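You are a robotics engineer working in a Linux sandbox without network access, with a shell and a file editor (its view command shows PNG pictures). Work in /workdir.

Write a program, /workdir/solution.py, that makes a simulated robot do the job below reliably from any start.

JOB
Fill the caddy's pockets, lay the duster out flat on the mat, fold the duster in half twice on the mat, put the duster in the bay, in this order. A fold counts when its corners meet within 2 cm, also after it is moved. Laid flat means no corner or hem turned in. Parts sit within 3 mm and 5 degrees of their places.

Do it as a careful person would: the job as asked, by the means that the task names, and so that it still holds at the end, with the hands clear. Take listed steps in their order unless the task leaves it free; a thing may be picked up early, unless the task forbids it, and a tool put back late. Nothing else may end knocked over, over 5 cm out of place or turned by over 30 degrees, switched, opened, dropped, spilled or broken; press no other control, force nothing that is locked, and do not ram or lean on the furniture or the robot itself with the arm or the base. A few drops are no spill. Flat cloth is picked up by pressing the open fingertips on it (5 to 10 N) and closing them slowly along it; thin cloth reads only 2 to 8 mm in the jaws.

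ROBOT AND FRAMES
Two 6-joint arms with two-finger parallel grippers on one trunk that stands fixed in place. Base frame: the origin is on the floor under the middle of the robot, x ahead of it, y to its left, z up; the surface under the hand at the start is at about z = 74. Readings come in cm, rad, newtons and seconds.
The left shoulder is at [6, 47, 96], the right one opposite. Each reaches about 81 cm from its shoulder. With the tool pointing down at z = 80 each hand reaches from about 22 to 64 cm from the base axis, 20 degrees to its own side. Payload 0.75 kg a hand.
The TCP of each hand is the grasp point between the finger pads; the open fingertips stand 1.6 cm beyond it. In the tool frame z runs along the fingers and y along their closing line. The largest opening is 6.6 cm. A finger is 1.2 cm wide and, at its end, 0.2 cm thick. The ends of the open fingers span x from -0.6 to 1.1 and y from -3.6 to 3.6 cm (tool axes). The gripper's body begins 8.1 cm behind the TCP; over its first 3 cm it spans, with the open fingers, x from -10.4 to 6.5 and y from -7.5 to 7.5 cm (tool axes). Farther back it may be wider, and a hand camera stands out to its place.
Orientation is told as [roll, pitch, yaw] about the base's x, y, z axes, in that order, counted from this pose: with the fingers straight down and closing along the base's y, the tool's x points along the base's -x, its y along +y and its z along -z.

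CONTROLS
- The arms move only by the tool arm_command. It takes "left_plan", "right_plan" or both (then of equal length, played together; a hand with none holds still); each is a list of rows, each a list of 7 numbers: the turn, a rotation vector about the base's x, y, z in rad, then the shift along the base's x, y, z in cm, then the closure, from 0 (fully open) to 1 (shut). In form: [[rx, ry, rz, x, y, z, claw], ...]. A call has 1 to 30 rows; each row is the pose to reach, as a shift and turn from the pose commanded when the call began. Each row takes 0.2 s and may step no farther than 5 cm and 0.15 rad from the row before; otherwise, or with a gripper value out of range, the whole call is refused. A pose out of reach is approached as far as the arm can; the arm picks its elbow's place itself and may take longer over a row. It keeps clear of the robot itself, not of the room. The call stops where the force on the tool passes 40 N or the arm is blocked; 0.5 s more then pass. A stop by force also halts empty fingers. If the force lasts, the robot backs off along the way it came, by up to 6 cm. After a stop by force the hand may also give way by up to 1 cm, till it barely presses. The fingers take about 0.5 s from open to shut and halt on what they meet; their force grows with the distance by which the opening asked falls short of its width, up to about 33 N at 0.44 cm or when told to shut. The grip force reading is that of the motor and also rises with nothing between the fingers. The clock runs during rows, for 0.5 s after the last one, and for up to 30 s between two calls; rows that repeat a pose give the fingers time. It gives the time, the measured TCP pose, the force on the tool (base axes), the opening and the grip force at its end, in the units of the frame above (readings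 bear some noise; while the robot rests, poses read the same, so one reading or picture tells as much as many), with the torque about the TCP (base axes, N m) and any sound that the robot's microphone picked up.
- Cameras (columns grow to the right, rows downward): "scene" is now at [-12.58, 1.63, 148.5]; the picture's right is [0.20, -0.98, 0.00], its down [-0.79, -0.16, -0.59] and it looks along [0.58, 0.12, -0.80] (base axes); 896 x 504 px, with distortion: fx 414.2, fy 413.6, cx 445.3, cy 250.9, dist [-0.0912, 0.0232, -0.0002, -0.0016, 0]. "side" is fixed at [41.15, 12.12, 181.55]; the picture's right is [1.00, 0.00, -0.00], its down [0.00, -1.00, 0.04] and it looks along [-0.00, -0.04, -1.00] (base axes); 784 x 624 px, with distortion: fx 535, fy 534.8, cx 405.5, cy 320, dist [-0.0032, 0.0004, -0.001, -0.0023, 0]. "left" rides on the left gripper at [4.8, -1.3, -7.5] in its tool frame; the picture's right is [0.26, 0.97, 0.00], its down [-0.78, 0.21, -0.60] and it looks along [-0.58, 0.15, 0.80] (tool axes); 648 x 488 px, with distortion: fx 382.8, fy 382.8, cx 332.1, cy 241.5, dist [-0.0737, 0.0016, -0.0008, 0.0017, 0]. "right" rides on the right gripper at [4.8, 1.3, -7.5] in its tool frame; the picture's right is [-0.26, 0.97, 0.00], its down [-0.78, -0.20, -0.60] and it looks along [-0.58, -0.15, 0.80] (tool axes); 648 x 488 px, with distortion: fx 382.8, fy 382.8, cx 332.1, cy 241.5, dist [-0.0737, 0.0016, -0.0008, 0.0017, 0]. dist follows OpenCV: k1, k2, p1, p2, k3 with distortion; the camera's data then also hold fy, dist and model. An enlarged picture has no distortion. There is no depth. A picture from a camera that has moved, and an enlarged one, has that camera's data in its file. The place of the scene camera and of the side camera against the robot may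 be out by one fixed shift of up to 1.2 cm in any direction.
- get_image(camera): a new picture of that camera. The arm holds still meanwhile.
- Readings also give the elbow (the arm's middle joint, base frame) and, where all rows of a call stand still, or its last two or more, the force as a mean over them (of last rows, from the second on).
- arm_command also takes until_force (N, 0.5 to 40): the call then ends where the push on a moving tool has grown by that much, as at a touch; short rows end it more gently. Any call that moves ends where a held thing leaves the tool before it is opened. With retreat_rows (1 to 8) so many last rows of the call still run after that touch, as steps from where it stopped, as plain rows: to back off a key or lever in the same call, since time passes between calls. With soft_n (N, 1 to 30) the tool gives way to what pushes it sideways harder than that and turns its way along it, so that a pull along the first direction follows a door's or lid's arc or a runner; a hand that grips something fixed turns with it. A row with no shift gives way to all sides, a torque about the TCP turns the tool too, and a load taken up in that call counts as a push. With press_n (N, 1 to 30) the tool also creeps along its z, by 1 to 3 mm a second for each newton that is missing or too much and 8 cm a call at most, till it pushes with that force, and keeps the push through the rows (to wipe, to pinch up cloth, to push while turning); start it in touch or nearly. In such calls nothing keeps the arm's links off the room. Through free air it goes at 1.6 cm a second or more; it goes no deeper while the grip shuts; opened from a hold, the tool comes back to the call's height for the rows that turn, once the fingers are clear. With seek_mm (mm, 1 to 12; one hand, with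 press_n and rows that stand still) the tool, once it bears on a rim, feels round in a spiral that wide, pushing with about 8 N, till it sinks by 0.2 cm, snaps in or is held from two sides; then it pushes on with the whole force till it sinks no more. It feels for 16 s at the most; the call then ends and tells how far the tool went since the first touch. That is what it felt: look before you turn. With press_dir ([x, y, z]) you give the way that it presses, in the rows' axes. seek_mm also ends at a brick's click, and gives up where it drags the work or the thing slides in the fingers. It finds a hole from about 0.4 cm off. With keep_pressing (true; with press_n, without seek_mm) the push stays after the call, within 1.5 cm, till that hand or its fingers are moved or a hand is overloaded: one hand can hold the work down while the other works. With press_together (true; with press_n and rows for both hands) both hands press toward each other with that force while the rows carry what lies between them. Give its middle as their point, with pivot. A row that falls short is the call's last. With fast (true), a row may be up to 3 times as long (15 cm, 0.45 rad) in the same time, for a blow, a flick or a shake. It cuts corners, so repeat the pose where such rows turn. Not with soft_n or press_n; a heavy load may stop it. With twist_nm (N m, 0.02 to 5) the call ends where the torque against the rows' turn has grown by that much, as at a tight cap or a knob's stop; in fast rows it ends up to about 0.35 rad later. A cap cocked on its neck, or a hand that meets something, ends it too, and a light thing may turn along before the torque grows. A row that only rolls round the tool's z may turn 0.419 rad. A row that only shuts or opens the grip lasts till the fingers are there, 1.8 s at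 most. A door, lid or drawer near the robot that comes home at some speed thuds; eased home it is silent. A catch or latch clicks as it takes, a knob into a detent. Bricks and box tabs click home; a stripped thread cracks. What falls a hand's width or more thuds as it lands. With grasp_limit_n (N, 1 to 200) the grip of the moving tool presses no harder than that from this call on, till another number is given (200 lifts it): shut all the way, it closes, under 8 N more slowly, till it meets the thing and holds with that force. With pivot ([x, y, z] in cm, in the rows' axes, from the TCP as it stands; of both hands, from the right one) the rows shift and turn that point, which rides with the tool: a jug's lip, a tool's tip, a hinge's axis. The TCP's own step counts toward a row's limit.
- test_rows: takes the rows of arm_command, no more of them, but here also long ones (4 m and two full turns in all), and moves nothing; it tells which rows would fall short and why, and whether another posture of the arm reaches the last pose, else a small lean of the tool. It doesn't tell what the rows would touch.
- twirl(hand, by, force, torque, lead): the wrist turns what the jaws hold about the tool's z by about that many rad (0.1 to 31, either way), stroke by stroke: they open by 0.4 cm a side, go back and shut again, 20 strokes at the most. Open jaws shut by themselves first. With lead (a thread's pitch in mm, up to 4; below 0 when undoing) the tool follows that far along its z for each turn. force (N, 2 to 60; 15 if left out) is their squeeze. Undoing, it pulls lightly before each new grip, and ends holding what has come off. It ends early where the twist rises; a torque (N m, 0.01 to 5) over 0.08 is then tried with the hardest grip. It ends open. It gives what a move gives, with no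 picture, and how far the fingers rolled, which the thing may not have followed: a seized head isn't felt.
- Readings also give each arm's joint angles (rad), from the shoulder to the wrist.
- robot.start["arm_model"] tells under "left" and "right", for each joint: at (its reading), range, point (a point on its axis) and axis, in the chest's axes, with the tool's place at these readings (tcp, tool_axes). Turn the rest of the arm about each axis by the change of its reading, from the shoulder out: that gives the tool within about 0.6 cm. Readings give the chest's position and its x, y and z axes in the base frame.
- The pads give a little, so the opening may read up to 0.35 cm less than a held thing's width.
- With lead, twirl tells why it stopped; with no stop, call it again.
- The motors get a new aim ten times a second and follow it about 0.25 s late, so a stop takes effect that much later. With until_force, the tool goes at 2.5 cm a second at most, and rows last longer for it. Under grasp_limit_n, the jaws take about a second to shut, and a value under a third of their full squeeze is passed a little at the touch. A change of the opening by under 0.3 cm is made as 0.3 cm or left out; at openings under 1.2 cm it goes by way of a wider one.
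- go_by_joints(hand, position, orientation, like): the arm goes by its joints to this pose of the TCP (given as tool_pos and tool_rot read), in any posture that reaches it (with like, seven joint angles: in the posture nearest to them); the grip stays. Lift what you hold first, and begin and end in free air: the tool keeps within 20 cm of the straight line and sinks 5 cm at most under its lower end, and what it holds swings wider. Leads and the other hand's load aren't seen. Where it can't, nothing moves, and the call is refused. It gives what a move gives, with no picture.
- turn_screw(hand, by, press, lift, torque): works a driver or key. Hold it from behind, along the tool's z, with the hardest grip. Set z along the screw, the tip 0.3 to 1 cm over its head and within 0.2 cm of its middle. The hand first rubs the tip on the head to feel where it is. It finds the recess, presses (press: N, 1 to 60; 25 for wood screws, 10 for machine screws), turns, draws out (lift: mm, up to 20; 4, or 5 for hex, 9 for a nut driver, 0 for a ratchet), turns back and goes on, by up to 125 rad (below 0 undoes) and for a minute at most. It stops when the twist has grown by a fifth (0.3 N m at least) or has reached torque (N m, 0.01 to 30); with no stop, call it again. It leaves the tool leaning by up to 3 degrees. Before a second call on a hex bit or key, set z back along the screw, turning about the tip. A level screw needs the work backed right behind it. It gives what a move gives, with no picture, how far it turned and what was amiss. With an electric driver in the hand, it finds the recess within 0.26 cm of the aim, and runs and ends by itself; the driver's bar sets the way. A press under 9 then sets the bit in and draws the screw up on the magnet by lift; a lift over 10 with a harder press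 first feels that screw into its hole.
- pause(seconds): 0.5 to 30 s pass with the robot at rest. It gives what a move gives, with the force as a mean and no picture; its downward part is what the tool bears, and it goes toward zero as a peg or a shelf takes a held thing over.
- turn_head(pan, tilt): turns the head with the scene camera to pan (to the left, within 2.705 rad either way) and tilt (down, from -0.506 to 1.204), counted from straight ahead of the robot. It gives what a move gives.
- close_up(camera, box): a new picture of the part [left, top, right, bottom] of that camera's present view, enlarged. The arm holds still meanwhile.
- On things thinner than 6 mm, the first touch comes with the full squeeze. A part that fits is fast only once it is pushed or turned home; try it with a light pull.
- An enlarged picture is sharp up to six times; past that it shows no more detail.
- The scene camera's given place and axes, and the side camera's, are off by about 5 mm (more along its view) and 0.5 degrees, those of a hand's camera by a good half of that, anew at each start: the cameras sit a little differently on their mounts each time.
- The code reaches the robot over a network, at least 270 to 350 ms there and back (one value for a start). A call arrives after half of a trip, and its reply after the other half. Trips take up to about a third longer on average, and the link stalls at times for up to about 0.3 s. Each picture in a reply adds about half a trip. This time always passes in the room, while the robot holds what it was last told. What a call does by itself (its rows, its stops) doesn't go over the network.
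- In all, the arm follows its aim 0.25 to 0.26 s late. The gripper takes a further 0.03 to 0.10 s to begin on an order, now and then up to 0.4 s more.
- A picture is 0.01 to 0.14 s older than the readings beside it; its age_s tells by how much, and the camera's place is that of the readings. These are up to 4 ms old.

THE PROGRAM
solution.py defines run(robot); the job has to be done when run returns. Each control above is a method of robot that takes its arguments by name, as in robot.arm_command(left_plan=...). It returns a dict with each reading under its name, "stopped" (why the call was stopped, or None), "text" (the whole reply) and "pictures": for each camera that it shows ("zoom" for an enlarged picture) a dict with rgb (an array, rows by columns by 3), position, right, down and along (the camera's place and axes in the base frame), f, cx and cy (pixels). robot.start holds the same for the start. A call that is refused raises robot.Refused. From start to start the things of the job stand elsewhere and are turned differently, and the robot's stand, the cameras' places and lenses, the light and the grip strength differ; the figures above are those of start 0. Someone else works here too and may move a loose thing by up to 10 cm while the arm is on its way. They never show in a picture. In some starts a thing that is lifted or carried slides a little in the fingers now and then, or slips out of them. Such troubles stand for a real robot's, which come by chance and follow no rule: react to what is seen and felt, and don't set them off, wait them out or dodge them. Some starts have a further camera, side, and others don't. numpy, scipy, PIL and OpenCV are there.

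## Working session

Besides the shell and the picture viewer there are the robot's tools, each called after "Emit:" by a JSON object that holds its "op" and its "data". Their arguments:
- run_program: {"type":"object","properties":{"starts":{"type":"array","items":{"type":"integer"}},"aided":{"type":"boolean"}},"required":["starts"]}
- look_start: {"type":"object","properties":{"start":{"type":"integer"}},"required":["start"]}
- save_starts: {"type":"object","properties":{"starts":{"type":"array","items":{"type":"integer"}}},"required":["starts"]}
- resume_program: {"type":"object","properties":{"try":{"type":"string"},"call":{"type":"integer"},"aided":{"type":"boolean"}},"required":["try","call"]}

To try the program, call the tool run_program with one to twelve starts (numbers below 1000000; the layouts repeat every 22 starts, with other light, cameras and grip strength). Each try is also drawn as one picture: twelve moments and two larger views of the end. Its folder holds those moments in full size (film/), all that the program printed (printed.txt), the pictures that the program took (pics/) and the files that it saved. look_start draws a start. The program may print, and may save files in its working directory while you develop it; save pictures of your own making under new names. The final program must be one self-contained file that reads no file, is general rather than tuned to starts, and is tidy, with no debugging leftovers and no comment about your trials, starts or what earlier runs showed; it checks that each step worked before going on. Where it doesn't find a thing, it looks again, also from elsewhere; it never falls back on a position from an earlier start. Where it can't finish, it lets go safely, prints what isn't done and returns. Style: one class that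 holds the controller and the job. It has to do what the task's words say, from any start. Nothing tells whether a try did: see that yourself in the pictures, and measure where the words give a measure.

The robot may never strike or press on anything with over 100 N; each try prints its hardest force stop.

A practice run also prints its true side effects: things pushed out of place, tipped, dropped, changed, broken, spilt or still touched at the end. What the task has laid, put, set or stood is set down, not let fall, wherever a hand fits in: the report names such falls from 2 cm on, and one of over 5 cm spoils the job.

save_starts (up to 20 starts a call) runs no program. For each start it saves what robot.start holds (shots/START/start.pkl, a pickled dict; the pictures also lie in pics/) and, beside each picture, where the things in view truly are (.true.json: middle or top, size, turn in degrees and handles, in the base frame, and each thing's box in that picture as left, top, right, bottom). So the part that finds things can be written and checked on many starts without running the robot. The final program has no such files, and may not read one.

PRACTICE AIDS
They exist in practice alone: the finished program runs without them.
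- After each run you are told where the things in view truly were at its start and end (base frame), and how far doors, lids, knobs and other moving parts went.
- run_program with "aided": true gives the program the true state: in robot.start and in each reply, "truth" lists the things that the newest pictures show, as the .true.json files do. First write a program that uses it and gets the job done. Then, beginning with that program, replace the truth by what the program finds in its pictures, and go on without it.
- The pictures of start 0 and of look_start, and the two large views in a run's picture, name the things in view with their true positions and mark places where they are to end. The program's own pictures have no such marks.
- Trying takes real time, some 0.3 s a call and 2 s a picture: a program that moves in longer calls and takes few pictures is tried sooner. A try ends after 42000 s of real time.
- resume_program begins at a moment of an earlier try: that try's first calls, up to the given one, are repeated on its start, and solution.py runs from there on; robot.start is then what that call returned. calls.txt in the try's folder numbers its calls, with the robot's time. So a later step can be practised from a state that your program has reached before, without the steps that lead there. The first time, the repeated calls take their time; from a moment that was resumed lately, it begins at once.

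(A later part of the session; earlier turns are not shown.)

Emit:
{"op": "run_program", "data": {"starts": [0,1,3,5,6,7,8,9,10,13,14,16], "aided": true}}

```text
start 0: the program ran to its end; ended at 777 s after 323 calls; force stops 0; side effects: none; picture: runs/096_start0/film.png
truly, at the start (base frame, cm): lens cleaner bottle middle [36.2, -11.3, 78.8], turned 108.0 degrees; pocket line tester middle [55.9, -7.0, 77.4], turned 114.0 degrees; pocket torch middle [64.8, -9.5, 77.8], turned 106.0 degrees; fuse case middle [49.5, -1.9, 75.8], turned -173.0 degrees; spare lock relay middle [32.9, -1.9, 75.9], turned -49.0 degrees; spare push switch middle [61.8, -1.7, 75.8], turned -48.0 degrees; small screw pot middle [48.3, -7.9, 76.0], turned -175.0 degrees; duster middle [52.2, 37.5, 75.8], its own corners [[54.3, 45.8, 74.1], [52.8, 37.3, 74.1], [42.3, 27.7, 74.1], [60.6, 35.2, 74.1]], 27% lying open; mat top [49.6, 19.0, 74.0], turned -90.0 degrees; bay top [55.6, -27.5, 74.4], turned -90.0 degrees; service caddy middle [48.8, -27.5, 75.2], turned -90.0 degrees
truly, at the end (base frame, cm): lens cleaner bottle middle [42.6, -20.8, 79.2], turned 106.0 degrees; pocket line tester middle [42.6, -27.5, 77.8], turned -90.0 degrees; pocket torch middle [42.6, -34.4, 78.2], turned 31.0 degrees; fuse case middle [36.0, -20.1, 76.2], turned -90.0 degrees; spare lock relay middle [36.0, -25.5, 76.3], turned -90.0 degrees; spare push switch middle [36.0, -29.9, 76.2], turned 10.0 degrees; small screw pot middle [35.9, -34.9, 76.4], turned -132.0 degrees; duster middle [40.2, 11.1, 74.8], its own corners [[35.9, 31.1, 74.7], [47.0, 5.7, 77.6], [45.1, -6.7, 74.3], [43.6, 6.2, 74.1]], 50% lying open; mat top [49.6, 19.0, 74.0], turned -90.0 degrees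; bay top [55.6, -27.5, 74.4], turned -90.0 degrees; service caddy middle [48.8, -27.5, 75.2], turned -90.0 degrees

start 1: the program ran to its end; ended at 717 s after 329 calls; force stops 0; side effects: none; picture: runs/096_start1/film.png
truly, at the start (base frame, cm): lens cleaner bottle middle [65.9, -10.8, 78.8], turned -152.0 degrees; pocket line tester middle [49.2, -17.9, 77.4], turned 159.0 degrees; pocket torch middle [50.5, -6.4, 77.8], turned -133.0 degrees; fuse case middle [41.7, -13.3, 75.8], turned 16.0 degrees; spare lock relay middle [34.7, -16.5, 75.9], turned -102.0 degrees; spare push switch middle [56.0, -7.5, 75.8], turned 24.0 degrees; small screw pot middle [43.7, -5.9, 76.0], turned -73.0 degrees; duster middle [46.2, 41.7, 75.7], its own corners [[47.1, 49.8, 74.1], [47.5, 42.3, 74.1], [40.0, 30.0, 74.1], [52.2, 40.5, 75.5]], 24% lying open; mat top [49.6, 14.0, 74.0], turned -90.0 degrees; bay top [55.6, -32.5, 74.4], turned -90.0 degrees; service caddy middle [48.8, -32.5, 75.2], turned -90.0 degrees
truly, at the end (base frame, cm): lens cleaner bottle middle [42.6, -25.7, 79.2], turned 133.0 degrees; pocket line tester middle [42.7, -32.5, 77.8], turned 90.0 degrees; pocket torch middle [42.7, -39.3, 78.2], turned 152.0 degrees; fuse case middle [36.0, -25.2, 76.2], turned -90.0 degrees; spare lock relay middle [36.1, -30.4, 76.3], turned -90.0 degrees; spare push switch middle [36.1, -34.9, 76.2], turned -5.0 degrees; small screw pot middle [36.1, -39.9, 76.4], turned 137.0 degrees; duster middle [40.1, 5.8, 75.0], its own corners [[46.1, 13.3, 74.2], [41.8, 7.0, 74.1], [46.3, 12.6, 74.1], [45.9, 13.0, 74.1]], 24% lying open; mat top [49.6, 14.0, 74.0], turned -90.0 degrees; bay top [55.7, -32.5, 74.4], turned -90.0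 degrees; service caddy middle [48.9, -32.5, 75.2], turned -90.0 degrees

start 3: the program ran to its end; ended at 792 s after 350 calls; force stops 0; side effects: none; picture: runs/096_start3/film.png
truly, at the start (base frame, cm): lens cleaner bottle middle [57.7, -6.5, 78.8], turned 148.0 degrees; pocket line tester middle [34.4, -17.9, 77.4], turned 72.0 degrees; pocket torch middle [58.2, -14.6, 77.8], turned 102.0 degrees; fuse case middle [32.9, -11.2, 75.8], turned -15.0 degrees; spare lock relay middle [40.9, -9.8, 75.9], turned -101.0 degrees; spare push switch middle [65.4, -13.9, 75.8], turned -63.0 degrees; small screw pot middle [45.6, -17.2, 76.0], turned 21.0 degrees; duster middle [52.7, 37.3, 76.1], its own corners [[55.0, 45.1, 74.1], [53.0, 38.5, 74.1], [44.2, 28.7, 74.1], [57.8, 33.1, 76.4]], 24% lying open; mat top [49.6, 14.0, 74.0], turned -90.0 degrees; bay top [55.6, -32.5, 74.4], turned -90.0 degrees
truly, at the end (base frame, cm): lens cleaner bottle middle [42.7, -25.7, 79.2], turned 59.0 degrees; pocket line tester middle [42.7, -32.5, 77.8], turned 90.0 degrees; pocket torch middle [42.7, -39.4, 78.2], turned 42.0 degrees; fuse case middle [36.0, -25.2, 76.2], turned -90.0 degrees; spare lock relay middle [36.1, -30.5, 76.3], turned -90.0 degrees; spare push switch middle [36.1, -35.0, 76.2], turned -123.0 degrees; small screw pot middle [36.1, -39.9, 76.4], turned -173.0 degrees; duster middle [45.7, 11.8, 74.2], its own corners [[61.5, 24.9, 74.2], [57.8, -3.9, 74.1], [29.9, -0.8, 75.2], [32.8, 27.5, 74.2]], 97% lying open; mat top [49.6, 14.0, 74.0], turned -90.0 degrees; bay top [55.7, -32.5, 74.4], turned -90.0 degrees; service caddy middle [48.9, -32.5, 75.2], turned -90.0 degrees

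start 5: the program ran to its end; ended at 742 s after 336 calls; force stops 0; side effects: none; picture: runs/096_start5/film.png
truly, at the start (base frame, cm): lens cleaner bottle middle [40.8, -6.6, 78.8], turned 50.0 degrees; pocket line tester middle [60.6, -12.1, 77.4], turned -82.0 degrees; pocket torch middle [66.1, -11.8, 77.8], turned 157.0 degrees; fuse case middle [33.2, -13.5, 75.8], turned 170.0 degrees; spare lock relay middle [58.1, -18.4, 75.9], turned 130.0 degrees; spare push switch middle [59.2, -5.6, 75.8], turned -170.0 degrees; small screw pot middle [47.3, -16.8, 76.1], turned -74.0 degrees; duster middle [53.5, 36.7, 76.1], its own corners [[56.6, 45.7, 74.1], [56.4, 36.4, 74.1], [46.2, 26.1, 74.1], [56.8, 31.8, 75.4]], 22% lying open; mat top [49.6, 14.0, 74.0], turned -90.0 degrees; bay top [55.6, -32.5, 74.4], turned -90.0 degrees
truly, at the end (base frame, cm): lens cleaner bottle middle [42.6, -25.7, 79.2], turned 50.0 degrees; pocket line tester middle [42.7, -32.5, 77.8], turned 90.0 degrees; pocket torch middle [42.6, -39.3, 78.2], turned 52.0 degrees; fuse case middle [36.1, -25.1, 76.2], turned 90.0 degrees; spare lock relay middle [36.0, -30.3, 76.3], turned -90.0 degrees; spare push switch middle [36.0, -34.9, 76.2], turned 162.0 degrees; small screw pot middle [36.1, -39.9, 76.4], turned 135.0 degrees; duster middle [39.4, -3.3, 75.4], its own corners [[49.4, -4.1, 75.1], [47.6, -3.2, 74.1], [47.1, 2.7, 74.1], [40.9, 6.4, 75.5]], 28% lying open; mat top [49.6, 14.0, 74.0], turned -90.0 degrees; bay top [55.7, -32.5, 74.4], turned -90.0 degrees; service caddy middle [48.8, -32.5, 75.2], turned -90.0 degrees

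start 6: the program ran to its end; ended at 765 s after 337 calls; force stops 0; side effects: none; picture: runs/096_start6/film.png
truly, at the start (base frame, cm): lens cleaner bottle middle [55.9, -19.0, 78.8], turned -47.0 degrees; pocket line tester middle [63.9, -13.0, 77.4], turned 171.0 degrees; pocket torch middle [38.2, -18.5, 77.8], turned -133.0 degrees; fuse case middle [26.8, -19.7, 75.8], turned -63.0 degrees; spare lock relay middle [34.0, -12.8, 75.9], turned -172.0 degrees; spare push switch middle [54.7, -10.7, 75.8], turned -81.0 degrees; small screw pot middle [44.7, -15.7, 76.0], turned 146.0 degrees; duster middle [51.2, 34.7, 76.0], its own corners [[53.4, 42.4, 74.1], [51.2, 35.6, 74.1], [43.3, 24.2, 74.1], [58.2, 30.8, 74.1]], 24% lying open; mat top [44.6, 9.0, 74.0], turned -90.0 degrees; bay top [50.6, -37.5, 74.4], turned -90.0 degrees
truly, at the end (base frame, cm): lens cleaner bottle middle [37.6, -30.8, 79.2], turned -152.0 degrees; pocket line tester middle [37.6, -37.6, 77.8], turned -90.0 degrees; pocket torch middle [37.7, -44.3, 78.2], turned -133.0 degrees; fuse case middle [31.1, -30.1, 76.2], turned -90.0 degrees; spare lock relay middle [31.1, -35.5, 76.3], turned 90.0 degrees; spare push switch middle [31.0, -40.0, 76.2], turned 113.0 degrees; small screw pot middle [31.1, -44.9, 76.4], turned 41.0 degrees; duster middle [45.1, 1.1, 74.8], its own corners [[30.8, 7.6, 74.1], [44.2, -12.1, 75.4], [50.3, -8.9, 74.1], [52.3, 14.3, 74.1]], 56% lying open; mat top [44.6, 9.0, 74.0], turned -90.0 degrees; bay top [50.7, -37.5, 74.4], turned -90.0 degrees; service caddy middle [43.8, -37.5, 75.2], turned -90.0 degrees

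start 7: the program ran to its end; ended at 797 s after 364 calls; force stops 0; side effects: none; picture: runs/096_start7/film.png
truly, at the start (base frame, cm): lens cleaner bottle middle [59.5, -10.6, 78.8], turned -138.0 degrees; pocket line tester middle [46.4, -14.8, 77.4], turned -9.0 degrees; pocket torch middle [38.8, -22.0, 77.8], turned -135.0 degrees; fuse case middle [52.8, -12.8, 75.8], turned 86.0 degrees; spare lock relay middle [37.9, -13.3, 75.9], turned 66.0 degrees; spare push switch middle [64.7, -23.0, 75.8], turned -119.0 degrees; small screw pot middle [51.3, -21.6, 76.1], turned -89.0 degrees; duster middle [53.2, 27.9, 76.1], its own corners [[57.1, 35.8, 74.1], [55.0, 26.6, 74.1], [46.3, 16.5, 74.1], [56.5, 23.4, 74.1]], 22% lying open; mat top [49.6, 9.0, 74.0], turned -90.0 degrees; bay top [55.6, -37.5, 74.4], turned -90.0 degrees
truly, at the end (base frame, cm): lens cleaner bottle middle [42.6, -30.7, 79.2], turned 131.0 degrees; pocket line tester middle [42.6, -37.6, 77.8], turned -90.0 degrees; pocket torch middle [42.6, -44.4, 78.2], turned -136.0 degrees; fuse case middle [36.1, -30.1, 76.2], turned 90.0 degrees; spare lock relay middle [36.0, -35.4, 76.3], turned 90.0 degrees; spare push switch middle [36.1, -39.9, 76.2], turned 121.0 degrees; small screw pot middle [36.0, -44.9, 76.4], turned -119.0 degrees; duster middle [50.1, 0.9, 74.3], its own corners [[56.3, -13.7, 74.3], [58.3, 15.0, 74.3], [36.6, 15.7, 74.1], [36.7, -13.5, 74.1]], 85% lying open; mat top [49.6, 9.0, 74.0], turned -90.0 degrees; bay top [55.7, -37.5, 74.4], turned -90.0 degrees; service caddy middle [48.8, -37.5, 75.2], turned -90.0 degrees

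start 8: the program ran to its end; ended at 911 s after 416 calls; force stops 0; side effects: none; picture: runs/096_start8/film.png
truly, at the start (base frame, cm): lens cleaner bottle middle [50.0, -10.5, 78.8], turned 179.0 degrees; pocket line tester middle [63.9, -12.5, 77.4], turned -72.0 degrees; pocket torch middle [44.1, -19.7, 77.8], turned -94.0 degrees; fuse case middle [38.9, -22.4, 75.8], turned -79.0 degrees; spare lock relay middle [38.3, -14.9, 75.9], turned -90.0 degrees; spare push switch middle [57.1, -19.7, 75.8], turned -139.0 degrees; small screw pot middle [50.4, -20.1, 76.0], turned -29.0 degrees; duster middle [48.5, 27.8, 76.0], its own corners [[53.3, 33.2, 74.1], [48.1, 28.1, 74.1], [39.0, 18.5, 74.1], [52.0, 21.5, 74.3]], 21% lying open; mat top [44.6, 9.0, 74.0], turned -90.0 degrees; bay top [50.6, -37.5, 74.4], turned -90.0 degrees; service caddy middle [43.8, -37.5, 75.2], turned -90.0 degrees
truly, at the end (base frame, cm): lens cleaner bottle middle [37.6, -30.8, 79.2], turned 60.0 degrees; pocket line tester middle [37.6, -37.6, 77.8], turned 90.0 degrees; pocket torch middle [37.6, -44.4, 78.2], turned -93.0 degrees; fuse case middle [31.1, -30.1, 76.2], turned 90.0 degrees; spare lock relay middle [31.0, -35.5, 76.3], turned -90.0 degrees; spare push switch middle [31.0, -39.9, 76.2], turned 83.0 degrees; small screw pot middle [30.9, -44.9, 76.4], turned 62.0 degrees; duster middle [51.0, -37.4, 74.9], its own corners [[58.7, -31.9, 74.5], [57.9, -31.2, 76.0], [58.9, -31.2, 75.2], [58.3, -31.1, 74.5]], 26% lying open; mat top [44.6, 9.0, 74.0], turned -90.0 degrees; bay top [50.7, -37.5, 74.4], turned -90.0 degrees; service caddy middle [43.8, -37.5, 75.2], turned -90.0 degrees

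start 9: the program ran to its end; ended at 738 s after 359 calls; force stops 0; side effects: none; picture: runs/096_start9/film.png
truly, at the start (base frame, cm): lens cleaner bottle middle [56.5, -36.7, 78.8], turned 165.0 degrees; pocket line tester middle [27.2, -33.4, 77.4], turned 69.0 degrees; pocket torch middle [35.5, -31.1, 77.8], turned 45.0 degrees; fuse case middle [42.3, -34.2, 75.8], turned 6.0 degrees; spare lock relay middle [41.6, -25.8, 75.9], turned 62.0 degrees; spare push switch middle [48.1, -28.5, 75.8], turned -164.0 degrees; small screw pot middle [50.2, -36.2, 76.0], turned -158.0 degrees; duster middle [39.4, 13.9, 75.5], its own corners [[44.1, 20.2, 74.1], [40.2, 14.9, 74.1], [29.0, 5.1, 74.1], [29.5, 14.5, 74.1]], 28% lying open; mat top [39.6, -6.0, 74.0], turned -90.0 degrees; bay top [45.6, -52.5, 74.4], turned -90.0 degrees; service caddy middle [38.8, -52.5, 75.2], turned -90.0 degrees; leaflet middle [74.3, -35.7, 87.3], turned -87.0 degrees
truly, at the end (base frame, cm): lens cleaner bottle middle [32.7, -45.9, 79.2], turned 164.0 degrees; pocket line tester middle [32.7, -52.6, 77.8], turned 91.0 degrees; pocket torch middle [32.7, -59.4, 78.2], turned 43.0 degrees; fuse case middle [26.1, -45.2, 76.2], turned -90.0 degrees; spare lock relay middle [26.1, -50.5, 76.3], turned -91.0 degrees; spare push switch middle [26.1, -55.0, 76.2], turned 46.0 degrees; small screw pot middle [26.1, -59.9, 76.4], turned 171.0 degrees; duster middle [43.5, -0.4, 74.4], its own corners [[31.7, -7.6, 77.0], [57.4, -15.4, 74.5], [57.4, 14.1, 74.1], [29.8, 13.2, 74.1]], 89% lying open; mat top [39.6, -6.0, 74.0], turned -90.0 degrees; bay top [45.7, -52.6, 74.4], turned -90.0 degrees; service caddy middle [38.9, -52.6, 75.2], turned -90.0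 degrees

start 10: the program ran to its end; ended at 735 s after 328 calls; force stops 0; side effects: none; picture: runs/096_start10/film.png
truly, at the start (base frame, cm): lens cleaner bottle middle [61.5, -38.7, 78.8], turned 29.0 degrees; pocket line tester middle [45.7, -34.6, 77.4], turned -109.0 degrees; pocket torch middle [37.1, -32.2, 77.8], turned -14.0 degrees; fuse case middle [31.1, -37.2, 75.8], turned 63.0 degrees; spare lock relay middle [45.7, -40.9, 75.9], turned -56.0 degrees; spare push switch middle [55.4, -42.5, 75.8], turned -163.0 degrees; small screw pot middle [39.2, -42.2, 76.0], turned -98.0 degrees; duster middle [38.5, 9.7, 75.9], its own corners [[43.8, 17.6, 74.1], [40.8, 9.6, 74.1], [26.8, 6.2, 74.1], [40.3, 2.4, 75.1]], 24% lying open; mat top [44.6, -11.0, 74.0], turned -90.0 degrees; bay top [50.6, -57.5, 74.4], turned -90.0 degrees; service caddy middle [43.8, -57.5, 75.2], turned -90.0 degrees
truly, at the end (base frame, cm): lens cleaner bottle middle [37.6, -50.8, 79.2], turned -91.0 degrees; pocket line tester middle [37.6, -57.6, 77.8], turned -90.0 degrees; pocket torch middle [37.7, -64.4, 78.2], turned -14.0 degrees; fuse case middle [31.0, -50.2, 76.2], turned -91.0 degrees; spare lock relay middle [31.0, -55.5, 76.3], turned 91.0 degrees; spare push switch middle [31.0, -60.0, 76.2], turned 91.0 degrees; small screw pot middle [31.0, -65.0, 76.4], turned -38.0 degrees; duster middle [41.8, -7.1, 74.2], its own corners [[27.4, 2.1, 74.1], [28.5, -22.9, 74.1], [57.8, -20.0, 74.1], [50.9, 5.0, 74.1]], 95% lying open; mat top [44.6, -11.0, 74.0], turned -90.0 degrees; bay top [50.7, -57.5, 74.4], turned -90.0 degrees; service caddy middle [43.8, -57.5, 75.2], turned -90.0 degrees

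start 13: the program ran to its end; ended at 733 s after 346 calls; force stops 0; side effects: none; picture: runs/096_start13/film.png
truly, at the start (base frame, cm): lens cleaner bottle middle [37.5, -38.2, 78.8], turned -21.0 degrees; pocket line tester middle [43.2, -41.3, 77.4], turned -94.0 degrees; pocket torch middle [62.9, -43.1, 77.8], turned -32.0 degrees; fuse case middle [31.1, -31.7, 75.8], turned 34.0 degrees; spare lock relay middle [45.8, -33.5, 75.9], turned 110.0 degrees; spare push switch middle [60.8, -34.4, 75.8], turned -40.0 degrees; small screw pot middle [27.8, -39.3, 76.0], turned -7.0 degrees; duster middle [50.4, 15.9, 75.9], its own corners [[53.9, 23.5, 74.1], [53.9, 15.9, 74.1], [42.9, 4.3, 74.1], [55.6, 15.5, 74.6]], 24% lying open; mat top [44.6, -11.0, 74.0], turned -90.0 degrees; bay top [50.6, -57.5, 74.4], turned -90.0 degrees; service caddy middle [43.8, -57.5, 75.2], turned -90.0 degrees
truly, at the end (base frame, cm): lens cleaner bottle middle [37.6, -50.8, 79.2], turned -22.0 degrees; pocket line tester middle [37.6, -57.6, 77.8], turned -90.0 degrees; pocket torch middle [37.6, -64.4, 78.2], turned -138.0 degrees; fuse case middle [31.0, -50.1, 76.2], turned -90.0 degrees; spare lock relay middle [31.0, -55.4, 76.3], turned -90.0 degrees; spare push switch middle [31.0, -59.9, 76.2], turned 50.0 degrees; small screw pot middle [31.0, -65.0, 76.4], turned -82.0 degrees; duster middle [43.2, -8.5, 74.2], its own corners [[28.7, -23.8, 74.6], [57.0, -21.1, 75.4], [57.6, 6.9, 74.4], [28.2, 5.3, 74.2]], 98% lying open; mat top [44.6, -11.0, 74.0], turned -90.0 degrees; bay top [50.7, -57.5, 74.4], turned -90.0 degrees; service caddy middle [43.8, -57.5, 75.2], turned -90.0 degrees

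start 14: the program ran to its end; ended at 783 s after 351 calls; force stops 0; side effects: none; picture: runs/096_start14/film.png
truly, at the start (base frame, cm): lens cleaner bottle middle [22.9, -17.9, 78.8], turned 139.0 degrees; pocket line tester middle [35.0, -18.8, 77.4], turned 17.0 degrees; pocket torch middle [52.2, -17.6, 77.8], turned 60.0 degrees; fuse case middle [26.5, -24.2, 75.8], turned 11.0 degrees; spare lock relay middle [56.8, -26.5, 75.9], turned 84.0 degrees; spare push switch middle [44.8, -15.5, 75.8], turned -152.0 degrees; small screw pot middle [35.6, -26.9, 76.1], turned -70.0 degrees; duster middle [43.9, 25.0, 75.7], its own corners [[46.9, 32.7, 74.1], [45.3, 23.6, 74.1], [36.9, 13.8, 74.1], [46.8, 16.6, 75.0]], 20% lying open; mat top [39.6, 4.0, 74.0], turned -90.0 degrees; bay top [45.6, -42.5, 74.4], turned -90.0 degrees; service caddy middle [38.8, -42.5, 75.2], turned -90.0 degrees; leaflet middle [71.9, -21.0, 87.3], turned -97.0 degrees
truly, at the end (base frame, cm): lens cleaner bottle middle [32.7, -35.8, 79.2], turned 139.0 degrees; pocket line tester middle [32.7, -42.5, 77.8], turned -89.0 degrees; pocket torch middle [32.7, -49.4, 78.2], turned -75.0 degrees; fuse case middle [26.1, -35.1, 76.2], turned 90.0 degrees; spare lock relay middle [26.1, -40.4, 76.3], turned -89.0 degrees; spare push switch middle [26.1, -44.9, 76.2], turned 147.0 degrees; small screw pot middle [26.1, -49.8, 76.4], turned 141.0 degrees; duster middle [39.3, 0.3, 74.4], its own corners [[48.0, -16.2, 74.1], [24.6, -9.9, 74.1], [26.7, 16.7, 74.2], [55.7, 11.8, 75.0]], 90% lying open; mat top [39.6, 4.0, 74.0], turned -90.0 degrees; bay top [45.7, -42.5, 74.4], turned -90.0 degrees; service caddy middle [38.9, -42.5, 75.2], turned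 -90.0 degrees

start 16: the program ran to its end; ended at 762 s after 347 calls; force stops 0; side effects: none; picture: runs/096_start16/film.png
truly, at the start (base frame, cm): lens cleaner bottle middle [29.9, -28.0, 78.8], turned -121.0 degrees; pocket line tester middle [24.9, -36.0, 77.4], turned 55.0 degrees; pocket torch middle [54.7, -33.1, 77.8], turned -50.0 degrees; fuse case middle [22.1, -28.8, 75.8], turned 62.0 degrees; spare lock relay middle [42.2, -36.0, 75.9], turned -58.0 degrees; spare push switch middle [48.0, -27.8, 75.8], turned 69.0 degrees; small screw pot middle [41.6, -26.9, 76.1], turned -113.0 degrees; duster middle [43.1, 17.9, 75.9], its own corners [[47.3, 25.4, 74.1], [42.8, 18.2, 74.1], [32.7, 9.8, 74.1], [48.9, 13.4, 74.1]], 24% lying open; mat top [39.6, -6.0, 74.0], turned -90.0 degrees; bay top [45.6, -52.5, 74.4], turned -90.0 degrees; service caddy middle [38.8, -52.5, 75.2], turned -90.0 degrees
truly, at the end (base frame, cm): lens cleaner bottle middle [32.5, -46.0, 79.2], turned -116.0 degrees; pocket line tester middle [32.6, -52.8, 77.8], turned 90.0 degrees; pocket torch middle [32.6, -59.5, 78.2], turned -49.0 degrees; fuse case middle [25.9, -45.4, 76.2], turned 90.0 degrees; spare lock relay middle [26.0, -50.7, 76.3], turned -90.0 degrees; spare push switch middle [26.0, -55.2, 76.2], turned -80.0 degrees; small screw pot middle [25.9, -60.1, 76.4], turned 68.0 degrees; duster middle [42.1, 0.2, 74.2], its own corners [[56.9, -14.5, 74.1], [28.5, -14.5, 74.1], [27.2, 14.5, 74.3], [56.7, 14.7, 74.1]], 100% lying open; mat top [39.6, -6.0, 74.0], turned -90.0 degrees; bay top [45.6, -52.7, 74.4], turned -90.0 degrees; service caddy middle [38.8, -52.7, 75.2], turned -90.0 degrees
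```

```bash
cd /workdir; for n in 0 1 3 5 6 7; do echo "=== $n"; grep -E "PARTS|FOLD|ER1|ER4|RESULT|release|GRIP|SCOOP|strip|est |Trace|Error|REACH|STOP|MISSED" runs/096_start$n/log.txt | cut -c1-190; done
```

```text
=== 0
[143|p42|t313|r737] PARTS True
[265|p50|t615|r2695] MISSED
=== 1
[136|p37|t297|r732] PARTS True
[236|p45|t525|r2017] FOLD1
[249|p46|t553|r2232] ER1 O1       [ -1.6  -0.6 -0.3] [ -0.6  -2.0  0.0] top 4.2 [ 11.5   2.2 -0.9] t-0.00 [ 11.0  -0.5 -2.3] t-0.01
[258|p47|t568|r2382] ER1 A2       [ -1.5  -1.2 -0.4] [ -2.0  -0.7  0.0] top 4.2 [ 11.5   2.4 -0.8] t-0.00 [ 11.7  -2.0 -2.2] t-0.01
[267|p48|t584|r2520] ER1 B2       [ -1.0   0.4 -0.6] [  1.4  -3.2 -0.2] top 3.6 [ 11.8   1.3 -0.5] t0.14 [ 10.3   0.9 -0.7] t0.28
[275|p49|t598|r2637] ER1 O2       [ -0.8  -0.4  0.0] [ -1.6  -0.9  0.0] top 4.2 [ 10.9   2.1 -1.4] t-0.00 [ 11.6  -1.9 -2.3] t-0.01
[279|p50|t608|r2679] ER1 fold1    [ -0.8  -0.5  0.0] [ -1.9  -1.0  0.0] top 3.1
[279|p50|t608|r2679]   strip 2.1 (True, True)
[285|p51|t624|r2740] ER1 drawn1   [ -0.7  -0.5  0.0] [ -1.9  -1.0  0.0] top 3.1
[285|p51|t624|r2740] FOLD2 [39.37 -2.5 ] -0
[296|p51|t653|r2894]   GRIP True 0.3
[297|p52|t653|r2898] ER1 held     [ -0.2  -0.4 -0.2] [ -0.5  -0.3  0.0] top 5.7 [  6.0 -11.0 -1.2] t-0.04
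[299|p53|t659|r2961] ER4 hang     max 9.4 top 18.5 [  5.8   2.9  0.7] [  5.6   3.2  1.2] [  7.1   5.4  3.1] | z 5.5 tip [  2.3  -3.2 -11.2] r1.19 o0.29
[305|p54|t668|r3047] ER4 F11      max 5.6 top 3.6 [  3.1   4.5  0.0] [  2.4   4.7  0.0] [  3.0   4.7  0.3] | z 0.1 tip [  3.0   6.6 -0.8] r0.83 o0.30
[311|p55|t680|r3161] ER4 F02      max 5.6 top 5.3 [  2.9   4.2  0.0] [  1.8   4.7  0.0] [  2.5   5.0  0.2] | z 0.1 tip [  3.1   6.3 -2.2] r0.58 o0.29
[318|p56|t694|r3286] ER4 F-2      max 6.8 top 4.4 [  2.7   5.8  0.1] [  1.8   6.2  0.0] [  2.2   6.4  0.4] | z 0.1 tip [  0.7   5.7 -1.2] r0.79 o0.30
[325|p57|t708|r3413] ER4 F12      max 7.4 top 3.9 [  4.5   5.4  0.0] [  4.0   5.7  0.0] [  4.3   6.0  0.3] | z 0.1 tip [  1.8   5.2 -1.1] r0.84 o0.30
[325|p57|t708|r3413]   release sweep
[329|p58|t717|r3450] ER4 fold2    max 7.6 top 4.2 [  4.5   5.6  0.0] [  4.1   6.0  0.0] [  4.3   6.3  0.1] | z 0.1
[329|p58|t717|r3450]   packet est 2.3 True
=== 3
[134|p35|t288|r673] PARTS True
[175|p40|t386|r1205]    STOPPED stopped in row 3 (right hand): the held thing left the tool; the commanded pose is now the measured one
[212|p41|t461|r1614] MISSED
[233|p42|t506|r1859] MISSED
[255|p43|t553|r2122] MISSED
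=== 5
[145|p38|t307|r717] PARTS True
[234|p46|t496|r1721] FOLD1
[247|p47|t524|r1940] ER1 O1       [ -1.4   1.1 -0.3] [ -0.6   0.4 -0.4] top 4.1 [ 11.5   0.7 -0.8] t-0.01 [ 10.7  -1.8 -1.5] t-0.01
[256|p48|t540|r2122] ER1 A2       [ -0.9   0.6 -0.3] [ -1.1   0.3 -0.5] top 4.3 [ 11.0   1.1 -1.2] t-0.00 [ 11.2  -1.8 -1.6] t-0.00
[265|p49|t556|r2325] ER1 B2       [ -0.2   0.7 -0.4] [ -0.1   0.6 -0.3] top 2.9 [ 12.6   0.8 -0.3] t0.13 [ 11.2  -2.1 -0.1] t0.28
[269|p50|t566|r2363] ER1 fold1    [ -0.2   0.7 -0.5] [ -0.1   0.6 -0.2] top 1.2
[269|p50|t566|r2363]   strip 0.7 (True, True)
[275|p51|t582|r2419] ER1 drawn1   [ -0.2   0.7 -0.5] [  0.0   0.6 -0.2] top 1.1
[275|p51|t582|r2419] FOLD2 [40.4  -2.43] 2
[289|p51|t637|r2779]   GRIP True 0.42
[290|p52|t637|r2783] ER1 held     [ -0.3   0.6 -0.7] [  0.0   0.2 -0.2] top 4.7 [  6.5 -12.6 -0.6] t-0.04
[292|p53|t643|r2822] ER4 hang     max 5.4 top 18.2 [  0.8   1.7 -0.1] [  2.3   1.9  1.2] [  3.1   3.6  2.5] | z 3.7 tip [  4.6  -2.3 -12.5] r1.20 o0.41
[298|p54|t652|r2876] ER4 F11      max 2.9 top 3.1 [ -2.6   0.0 -0.4] [ -1.1   2.4  0.2] [ -1.8   2.0  1.1] | z 0.5 tip [  5.8  11.6 -0.4] r0.83 o0.41
[304|p55|t665|r2965] ER4 F02      max 3.2 top 4.2 [ -2.5  -0.4  0.2] [ -1.2   2.0  0.0] [ -2.3   2.0  0.9] | z 0.1 tip [  5.9  11.5 -2.4] r0.58 o0.38
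[311|p56|t678|r3053] ER4 F+2      max 5.5 top 4.8 [ -2.3   1.9  1.0] [  0.4   5.5  0.0] [ -0.7   5.3  0.6] | z 0.1 tip [  6.5   7.5 -3.0] r0.83 o0.36
[318|p57|t693|r3144] ER4 F12      max 6.7 top 3.1 [  0.5   2.4  0.7] [  2.1   6.4  0.0] [  0.9   6.1  0.5] | z 0.1 tip [  2.9   7.2 -1.1] r0.84 o0.36
[318|p57|t693|r3144]   release back
[321|p58|t701|r3169] ER4 fold2    max 6.8 top 2.9 [  0.4   2.4  0.8] [  2.1   6.5  0.0] [  0.8   6.2  0.5] | z 0.1
[321|p58|t701|r3169]   packet est 5.5 True
=== 6
[128|p36|t270|r643] PARTS True
[231|p45|t515|r2212] FOLD1
[244|p46|t543|r2428] ER1 O1       [ -0.7   0.2 -1.6] [ -1.3  -0.0 -0.6] top 4.2 [ 11.3   1.3  0.2] t0.00 [ 12.2  -1.8 -1.3] t-0.00
[253|p47|t559|r2569] ER1 A2       [ -0.7   0.1 -1.6] [ -1.2  -0.0 -0.6] top 3.7 [ 11.3   1.5  0.2] t0.00 [ 12.3  -1.6 -1.1] t-0.00
[262|p48|t576|r2736] ER1 B2       [ -1.2   0.3 -1.7] [ -0.3   0.4 -0.5] top 3.0 [ 12.1   1.3  1.0] t0.14 [ 12.8  -1.7 -0.5] t0.28
[265|p49|t584|r2767] ER1 fold1    [ -1.1   0.3 -1.6] [ -0.3   0.3 -0.5] top 1.9
[265|p49|t584|r2767]   strip 1.1 (False, True)
[271|p50|t599|r2813] ER1 drawn1   [ -1.0   0.4 -1.6] [ -0.2   0.4 -0.5] top 1.8
[271|p50|t599|r2813] FOLD2 [40.59 -2.77] -1
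[283|p50|t640|r3028]   GRIP True 0.93
[284|p51|t640|r3031] ER1 held     [ -1.4   2.3 -1.9] [ -0.1   0.3 -0.5] top 4.5 [  5.3 -13.2 -0.6] t-0.04
[286|p52|t646|r3063] ER4 hang     max 12.2 top 17.8 [ -1.7  -4.7 -1.9] [  1.9   5.3 -1.9] [  4.8   3.6  4.3] | z 2.0 tip [  2.3  -2.1 -14.5] r1.02 o0.87
[292|p53|t654|r3113] ER4 F11      max 18.0 top 5.1 [  0.2  -0.1 -0.1] [ -4.7   7.0 -0.2] [  8.3  -5.3  1.5] | z 0.3 tip [  1.8  13.0 -0.7] r0.84 o0.87
[298|p54|t667|r3182] ER4 F02      max 18.2 top 6.1 [ -0.0   2.1  0.0] [ -4.7   9.5  0.9] [  8.0  -3.5  1.8] | z 0.1 tip [  1.1  11.2 -2.6] r0.59 o0.90
[305|p55|t683|r3272] ER4 F+2      max 22.2 top 5.8 [ -1.8   3.6  0.0] [ -9.9   8.8  0.7] [  8.0  -4.3  1.5] | z 0.1 tip [  2.9  10.5 -2.4] r0.80 o0.87
[312|p56|t697|r3351] ER4 F12      max 18.8 top 5.7 [ -4.0  -3.8  0.0] [ -7.5   8.5  0.0] [  7.0  -3.3  1.8] | z 0.1 tip [  3.9   9.8 -1.1] r0.84 o0.90
[312|p56|t697|r3351]   release back
[316|p57|t706|r3381] ER4 fold2    max 20.1 top 5.6 [ -3.4  -3.2  0.0] [ -7.7   8.7  0.0] [  7.6  -4.3  1.7] | z 0.1
[316|p57|t706|r3381]   packet est inf False
=== 7
[150|p38|t308|r724] PARTS True
[174|p40|t365|r942]    STOPPED stopped in row 3 (left hand): the held thing left the tool; the commanded pose is now the measured one
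[180|p40|t376|r990]    STOPPED stopped in row 3 (left hand): the held thing left the tool; the commanded pose is now the measured one
[181|p40|t378|r999] MISSED
[191|p41|t401|r1109]    STOPPED stopped in row 3 (right hand): the held thing left the tool; the commanded pose is now the measured one
[201|p41|t419|r1214] MISSED
[221|p42|t461|r1393] MISSED
[254|p44|t538|r1814] MISSED
```

```bash
cd /workdir; for n in 8 9 10 13 14 16; do echo "=== $n"; grep -E "PARTS|FOLD|ER1|ER4|RESULT|release|GRIP|SCOOP|strip|est |Trace|Error|REACH|STOP|MISSED" runs/096_start$n/log.txt | cut -c1-190; done
```

```text
=== 8
[129|p36|t263|r619] PARTS True
[205|p41|t454|r1728]    STOPPED stopped in row 10 (left hand): the held thing left the tool; the commanded pose is now the measured one
[290|p48|t642|r2861] FOLD1
[303|p49|t669|r2994] ER1 O1       [  0.1   0.5 -0.9] [ -1.0  -0.0 -0.3] top 3.5 [ 10.9   1.6 -0.3] t-0.00 [ 11.4  -1.8 -1.1] t0.01
[312|p50|t686|r3115] ER1 B2       [  0.4   0.6 -0.9] [  0.2   0.5 -0.4] top 3.2 [ 12.2   0.9  0.6] t0.13 [ 10.5  -2.8 -1.0] t0.29
[321|p51|t703|r3244] ER1 A2       [  0.4   0.5 -1.0] [ -0.9   0.1 -0.2] top 3.5 [ 10.7   1.4 -0.3] t-0.01 [ 11.1  -2.0 -1.3] t0.00
[325|p52|t713|r3279] ER1 fold1    [  0.4   0.5 -1.0] [ -0.8   0.1 -0.2] top 1.8
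[325|p52|t713|r3279]   strip 0.8 (True, True)
[331|p53|t728|r3334] ER1 drawn1   [  0.3   0.6 -0.9] [ -0.8   0.1 -0.2] top 1.8
[331|p53|t728|r3334] FOLD2 [37.89 -2.6 ] 1
[342|p53|t756|r3458]   GRIP True 0.3
[343|p54|t756|r3463] ER1 held     [  0.5   0.3 -1.0] [ -0.6  -0.3 -0.1] top 5.6 [  6.2 -10.9 -1.2] t-0.04
[345|p55|t761|r3522] ER4 hang     max 4.6 top 18.0 [ -0.1   1.9  0.1] [  1.1   2.4  1.0] [  1.3   3.9  2.1] | z 3.8 tip [  2.3   0.2 -12.4] r0.94 o0.30
[351|p56|t770|r3639] ER4 F11      max 1.8 top 3.3 [ -0.9   1.1 -0.3] [ -0.6   1.1  0.7] [ -1.2   0.6  1.2] | z 0.4 tip [  5.9  10.8 -0.9] r0.85 o0.30
[357|p57|t782|r3789] ER4 F02      max 2.4 top 5.5 [ -1.2   1.4 -0.5] [ -1.4   1.9  0.2] [ -1.8   1.4  0.8] | z 0.6 tip [  7.0   9.7 -2.2] r0.59 o0.30
[364|p58|t796|r3945] ER4 F-2      max 1.9 top 3.8 [ -1.1   0.7 -0.1] [ -0.9   0.7  0.5] [ -1.5   0.2  1.1] | z 0.2 tip [  2.5  12.0 -1.2] r0.78 o0.30
[364|p58|t796|r3945]   release sweep
[367|p59|t803|r3968] ER4 fold2    max 1.9 top 3.4 [ -1.1   0.7 -0.1] [ -0.9   0.7  0.5] [ -1.4   0.2  1.2] | z 0.2
[367|p59|t803|r3968]   packet est 2.6 True
[385|p64|t849|r4147] SCOOP False
[386|p65|t849|r4149] ER4 scoop    max 1.7 top 3.0 [ -1.0   0.7 -0.1] [ -0.7   0.7  0.6] [ -1.2   0.3  1.1] | z 0.2
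[387|p66|t849|r4151] ER4 noscoop  max 1.7 top 3.0 [ -1.0   0.7 -0.1] [ -0.7   0.7  0.6] [ -1.2   0.3  1.1] | z 0.2
[393|p67|t869|r4238] SCOOP True
[394|p68|t869|r4244] ER4 scoop    max 1.7 top 3.1 [ -1.0   0.8 -0.1] [ -0.7   0.9  0.6] [ -1.2   0.5  1.1] | z 0.2 tip [  3.0  12.9 -1.0] r0.03 o0.38
[396|p69|t873|r4289] ER4 led0.1   max 1.8 top 8.4 [ -0.8   1.0 -0.1] [ -0.5   1.2  0.3] [ -1.2   1.0  0.9] | z 0.2 tip [  5.0  10.1 -6.6] r0.08 o0.38
[401|p70|t880|r4394] ER4 B0.1/1   max 2.1 top 3.7 [ -0.6   1.0 -0.1] [ -0.5   1.1  0.8] [ -1.2   1.0  1.4] | z 0.6 tip [  7.6  11.3 -1.2] r0.10 o0.38
[409|p71|t897|r4591] ER4 B0.6/2   max 1.8 top 3.1 [ -0.4   0.8  0.0] [  0.2   0.7  0.7] [ -0.8   0.6  1.5] | z 0.5 tip [  7.4  11.4 -1.3] r0.60 o0.38
[415|p72|t910|r4626] ER4 bay      max 1.8 top 2.1 [ -0.4   0.8  0.0] [  0.2   0.7  0.7] [ -0.8   0.7  1.5] | z 0.5
[415|p72|t910|r4626]   bay est 2.9 [15.24 15.29 15.21 15.12] [0.12 0.48 0.45 0.13] [0.26 0.15] -5 over -0.7
[416|p73|t910|r4628] ER4 end      max 1.8 top 2.1 [ -0.4   0.8  0.0] [  0.2   0.7  0.7] [ -0.8   0.7  1.5] | z 0.5
[416|p73|t910|r4628] RESULT True mat 1.9 bay 1.8
=== 9
[134|p36|t255|r621] PARTS True
[200|p42|t409|r1357] FOLD1
[213|p43|t436|r1496] ER1 O1       [ -0.6   0.3 -0.1] [ -1.0  -0.4 -0.2] top 3.5 [ 11.8   1.7 -1.5] t-0.00 [ 11.0  -1.7 -1.2] t-0.01
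[222|p44|t452|r1631] ER1 B2       [ -0.4   0.2 -0.1] [ -0.3  -0.2 -0.1] top 2.8 [ 12.6   1.8 -1.0] t0.24 [ 12.0  -1.9 -0.9] t0.18
[231|p45|t467|r1765] ER1 A2       [ -0.8   0.3 -0.1] [ -0.5  -0.2 -0.1] top 3.4 [ 11.7   1.9 -1.5] t-0.00 [ 10.9  -1.8 -1.4] t-0.01
[240|p46|t484|r1911] ER1 B2       [ -0.4   0.1 -0.1] [ -0.4  -0.4 -0.2] top 2.7 [ 12.6   1.8 -1.0] t0.23 [ 12.1  -1.8 -0.6] t0.18
[243|p47|t492|r1950] ER1 fold1    [ -0.3   0.1 -0.1] [ -0.4  -0.4 -0.2] top 1.6
[243|p47|t492|r1950]   strip 0.6 (False, True)
[243|p47|t492|r1950] FOLD2 [40.06 -4.28] 1
[254|p47|t520|r2133]   GRIP True 0.32
[255|p48|t520|r2139] ER1 held     [ -0.3   0.4 -0.2] [ -0.1  -0.4 -0.3] top 6.8 [  3.8 -11.6 -0.9] t-0.04
[257|p49|t524|r2181] ER4 hang     max 5.2 top 21.2 [  0.5   0.9 -0.4] [ -0.8   3.1 -1.3] [  1.6   4.9  0.3] | z 5.0 tip [  2.9  -2.4 -11.9] r0.21 o0.32
[262|p50|t531|r2259] ER4 F01      max 3.6 top 4.2 [  0.2   1.2  0.2] [ -2.4   2.0  0.7] [  1.0   1.2  0.0] | z 0.1 tip [  2.3  11.1 -1.1] r0.60 o0.32
[269|p51|t544|r2391] ER4 F12      max 2.3 top 3.4 [  0.1   0.9  0.2] [ -1.5   1.8  0.1] [ -0.3   1.1  0.5] | z 0.1 tip [  3.3  11.4 -0.4] r0.85 o0.32
[276|p52|t558|r2517] ER4 F+2      max 2.0 top 4.0 [  0.3   0.6  0.2] [ -1.2   1.6  0.1] [  0.0   0.9  0.5] | z 0.1 tip [  5.3  10.8 -1.2] r0.69 o0.32
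[276|p52|t558|r2517]   release back
[280|p53|t567|r2547] ER4 fold2    max 2.0 top 3.6 [  0.3   0.6  0.2] [ -1.2   1.6  0.2] [ -0.1   0.9  0.5] | z 0.1
[280|p53|t567|r2547]   packet est 3.4 True
[298|p58|t604|r2679] SCOOP False
[299|p59|t604|r2681] ER4 scoop    max 2.0 top 3.4 [  0.2   0.6  0.2] [ -1.1   1.7  0.1] [  0.2   0.4  0.5] | z 0.1
[300|p60|t604|r2683] ER4 noscoop  max 2.0 top 3.4 [  0.2   0.6  0.2] [ -1.1   1.7  0.1] [  0.2   0.4  0.5] | z 0.1
[306|p61|t617|r2738] SCOOP True
[307|p62|t617|r2741] ER4 scoop    max 2.1 top 3.7 [  0.2   0.7  0.3] [ -1.2   1.7  0.1] [  0.2   0.4  0.5] | z 0.1 tip [  3.5  13.0 -1.7] r0.03 o0.32
[309|p63|t620|r2764] ER4 led0.6   max 5.2 top 7.5 [  0.2   0.7  0.3] [ -1.0   1.8  0.3] [  2.9  -1.7  0.0] | z 0.1 tip [  3.4  11.6 -6.2] r0.59 o0.27
[314|p64|t627|r2812] ER4 B0.6/1   max 6.0 top 3.1 [  0.2   0.8  0.2] [ -0.9   1.4  0.4] [  3.4  -2.8 -0.1] | z 0.6 tip [  3.2  14.1 -1.1] r0.60 o0.34
[322|p65|t642|r2921] ER4 B0.1/2   max 5.6 top 4.1 [  0.4   1.2  0.2] [ -0.8   1.9  0.3] [  3.7  -1.4  0.0] | z 0.5 tip [  3.9  11.9 -1.4] r0.10 o0.23
[327|p66|t653|r2952] ER4 bay      max 5.7 top 3.9 [  0.4   1.2  0.3] [ -0.8   1.9  0.4] [  3.8  -1.4  0.0] | z 0.5
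[327|p66|t653|r2952]   bay est inf [16.98 15.29 13.39 17.29] [3.78 0.13 0.29 0.11] [0.15 0.34] 0 over -0.8
[328|p67|t653|r2954] ER4 end      max 5.7 top 3.9 [  0.4   1.2  0.3] [ -0.8   1.9  0.4] [  3.8  -1.4  0.0] | z 0.5
[328|p67|t653|r2954] RESULT False mat 2.0 bay 5.7
=== 10
[129|p36|t267|r646] PARTS True
[134|p37|t281|r696]    STOPPED stopped in row 10 (left hand): the held thing left the tool; the commanded pose is now the measured one
[160|p38|t337|r963] MISSED
[238|p43|t536|r2187]    STOPPED stopped in row 3 (left hand): the held thing left the tool; the commanded pose is now the measured one
=== 13
[136|p36|t262|r622] PARTS True
[141|p37|t275|r677]    STOPPED stopped in row 10 (left hand): the held thing left the tool; the commanded pose is now the measured one
[157|p38|t310|r855]    STOPPED stopped in row 9 (left hand): the held thing left the tool; the commanded pose is now the measured one
[241|p42|t507|r2035] FOLD1
[255|p43|t536|r2289] ER1 A1       [ -1.2  -1.1  0.0] [ -3.5   3.2 -0.2] top 3.8 [ 11.2   2.1 -1.8] t0.00 [ 11.9  -2.0 -0.9] t0.00
[263|p44|t550|r2433] ER1 O2       [ -1.6  -0.8  0.0] [ -3.0   3.0 -0.5] top 4.1 [ 11.5   2.1 -2.1] t0.00 [ 12.0  -2.1 -0.8] t-0.00
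[272|p45|t565|r2596] ER1 B2       [ -0.2  -1.0 -0.1] [ -2.7   3.2 -0.3] top 2.9 [ 11.8   1.5 -1.0] t0.29 [ 12.0  -2.6 -0.5] t0.13
[275|p46|t573|r2622] ER1 fold1    [ -0.3  -0.9 -0.1] [ -2.4   3.1 -0.2] top 1.8
[275|p46|t573|r2622]   strip 3.9 (False, True)
[281|p47|t587|r2682]    STOPPED stopped in row 3 (right hand): the held thing left the tool; the commanded pose is now the measured one
=== 14
[121|p33|t258|r608] PARTS True
=== 16
[156|p43|t308|r742] PARTS True
[227|p48|t480|r1710] FOLD1
[249|p49|t541|r2135] ER1 A1       [ -4.4   1.8  0.0] [ -0.5   2.1  0.0] top 3.4 [ 11.3   1.2 -2.0] t-0.02 [ 11.9  -2.2 -1.5] t-0.01
[257|p50|t555|r2262] ER1 O2       [ -4.7   1.9  0.0] [ -1.1   2.0  0.0] top 3.1 [ 11.8   0.9 -1.6] t-0.03 [ 12.2  -2.3 -1.2] t-0.00
[266|p51|t572|r2402] ER1 B2       [ -4.1   1.8  0.0] [  0.2   2.3  0.0] top 2.7 [ 12.2   1.1 -1.1] t0.22 [ 12.4  -2.4 -0.8] t0.18
[269|p52|t580|r2434] ER1 fold1    [ -3.8   1.8  0.0] [  0.2   2.2  0.0] top 1.8
[269|p52|t580|r2434]   strip 4.2 (False, True)
[279|p53|t601|r2577]    STOPPED stopped in row 2 (right hand): the held thing left the tool; the commanded pose is now the measured one
```

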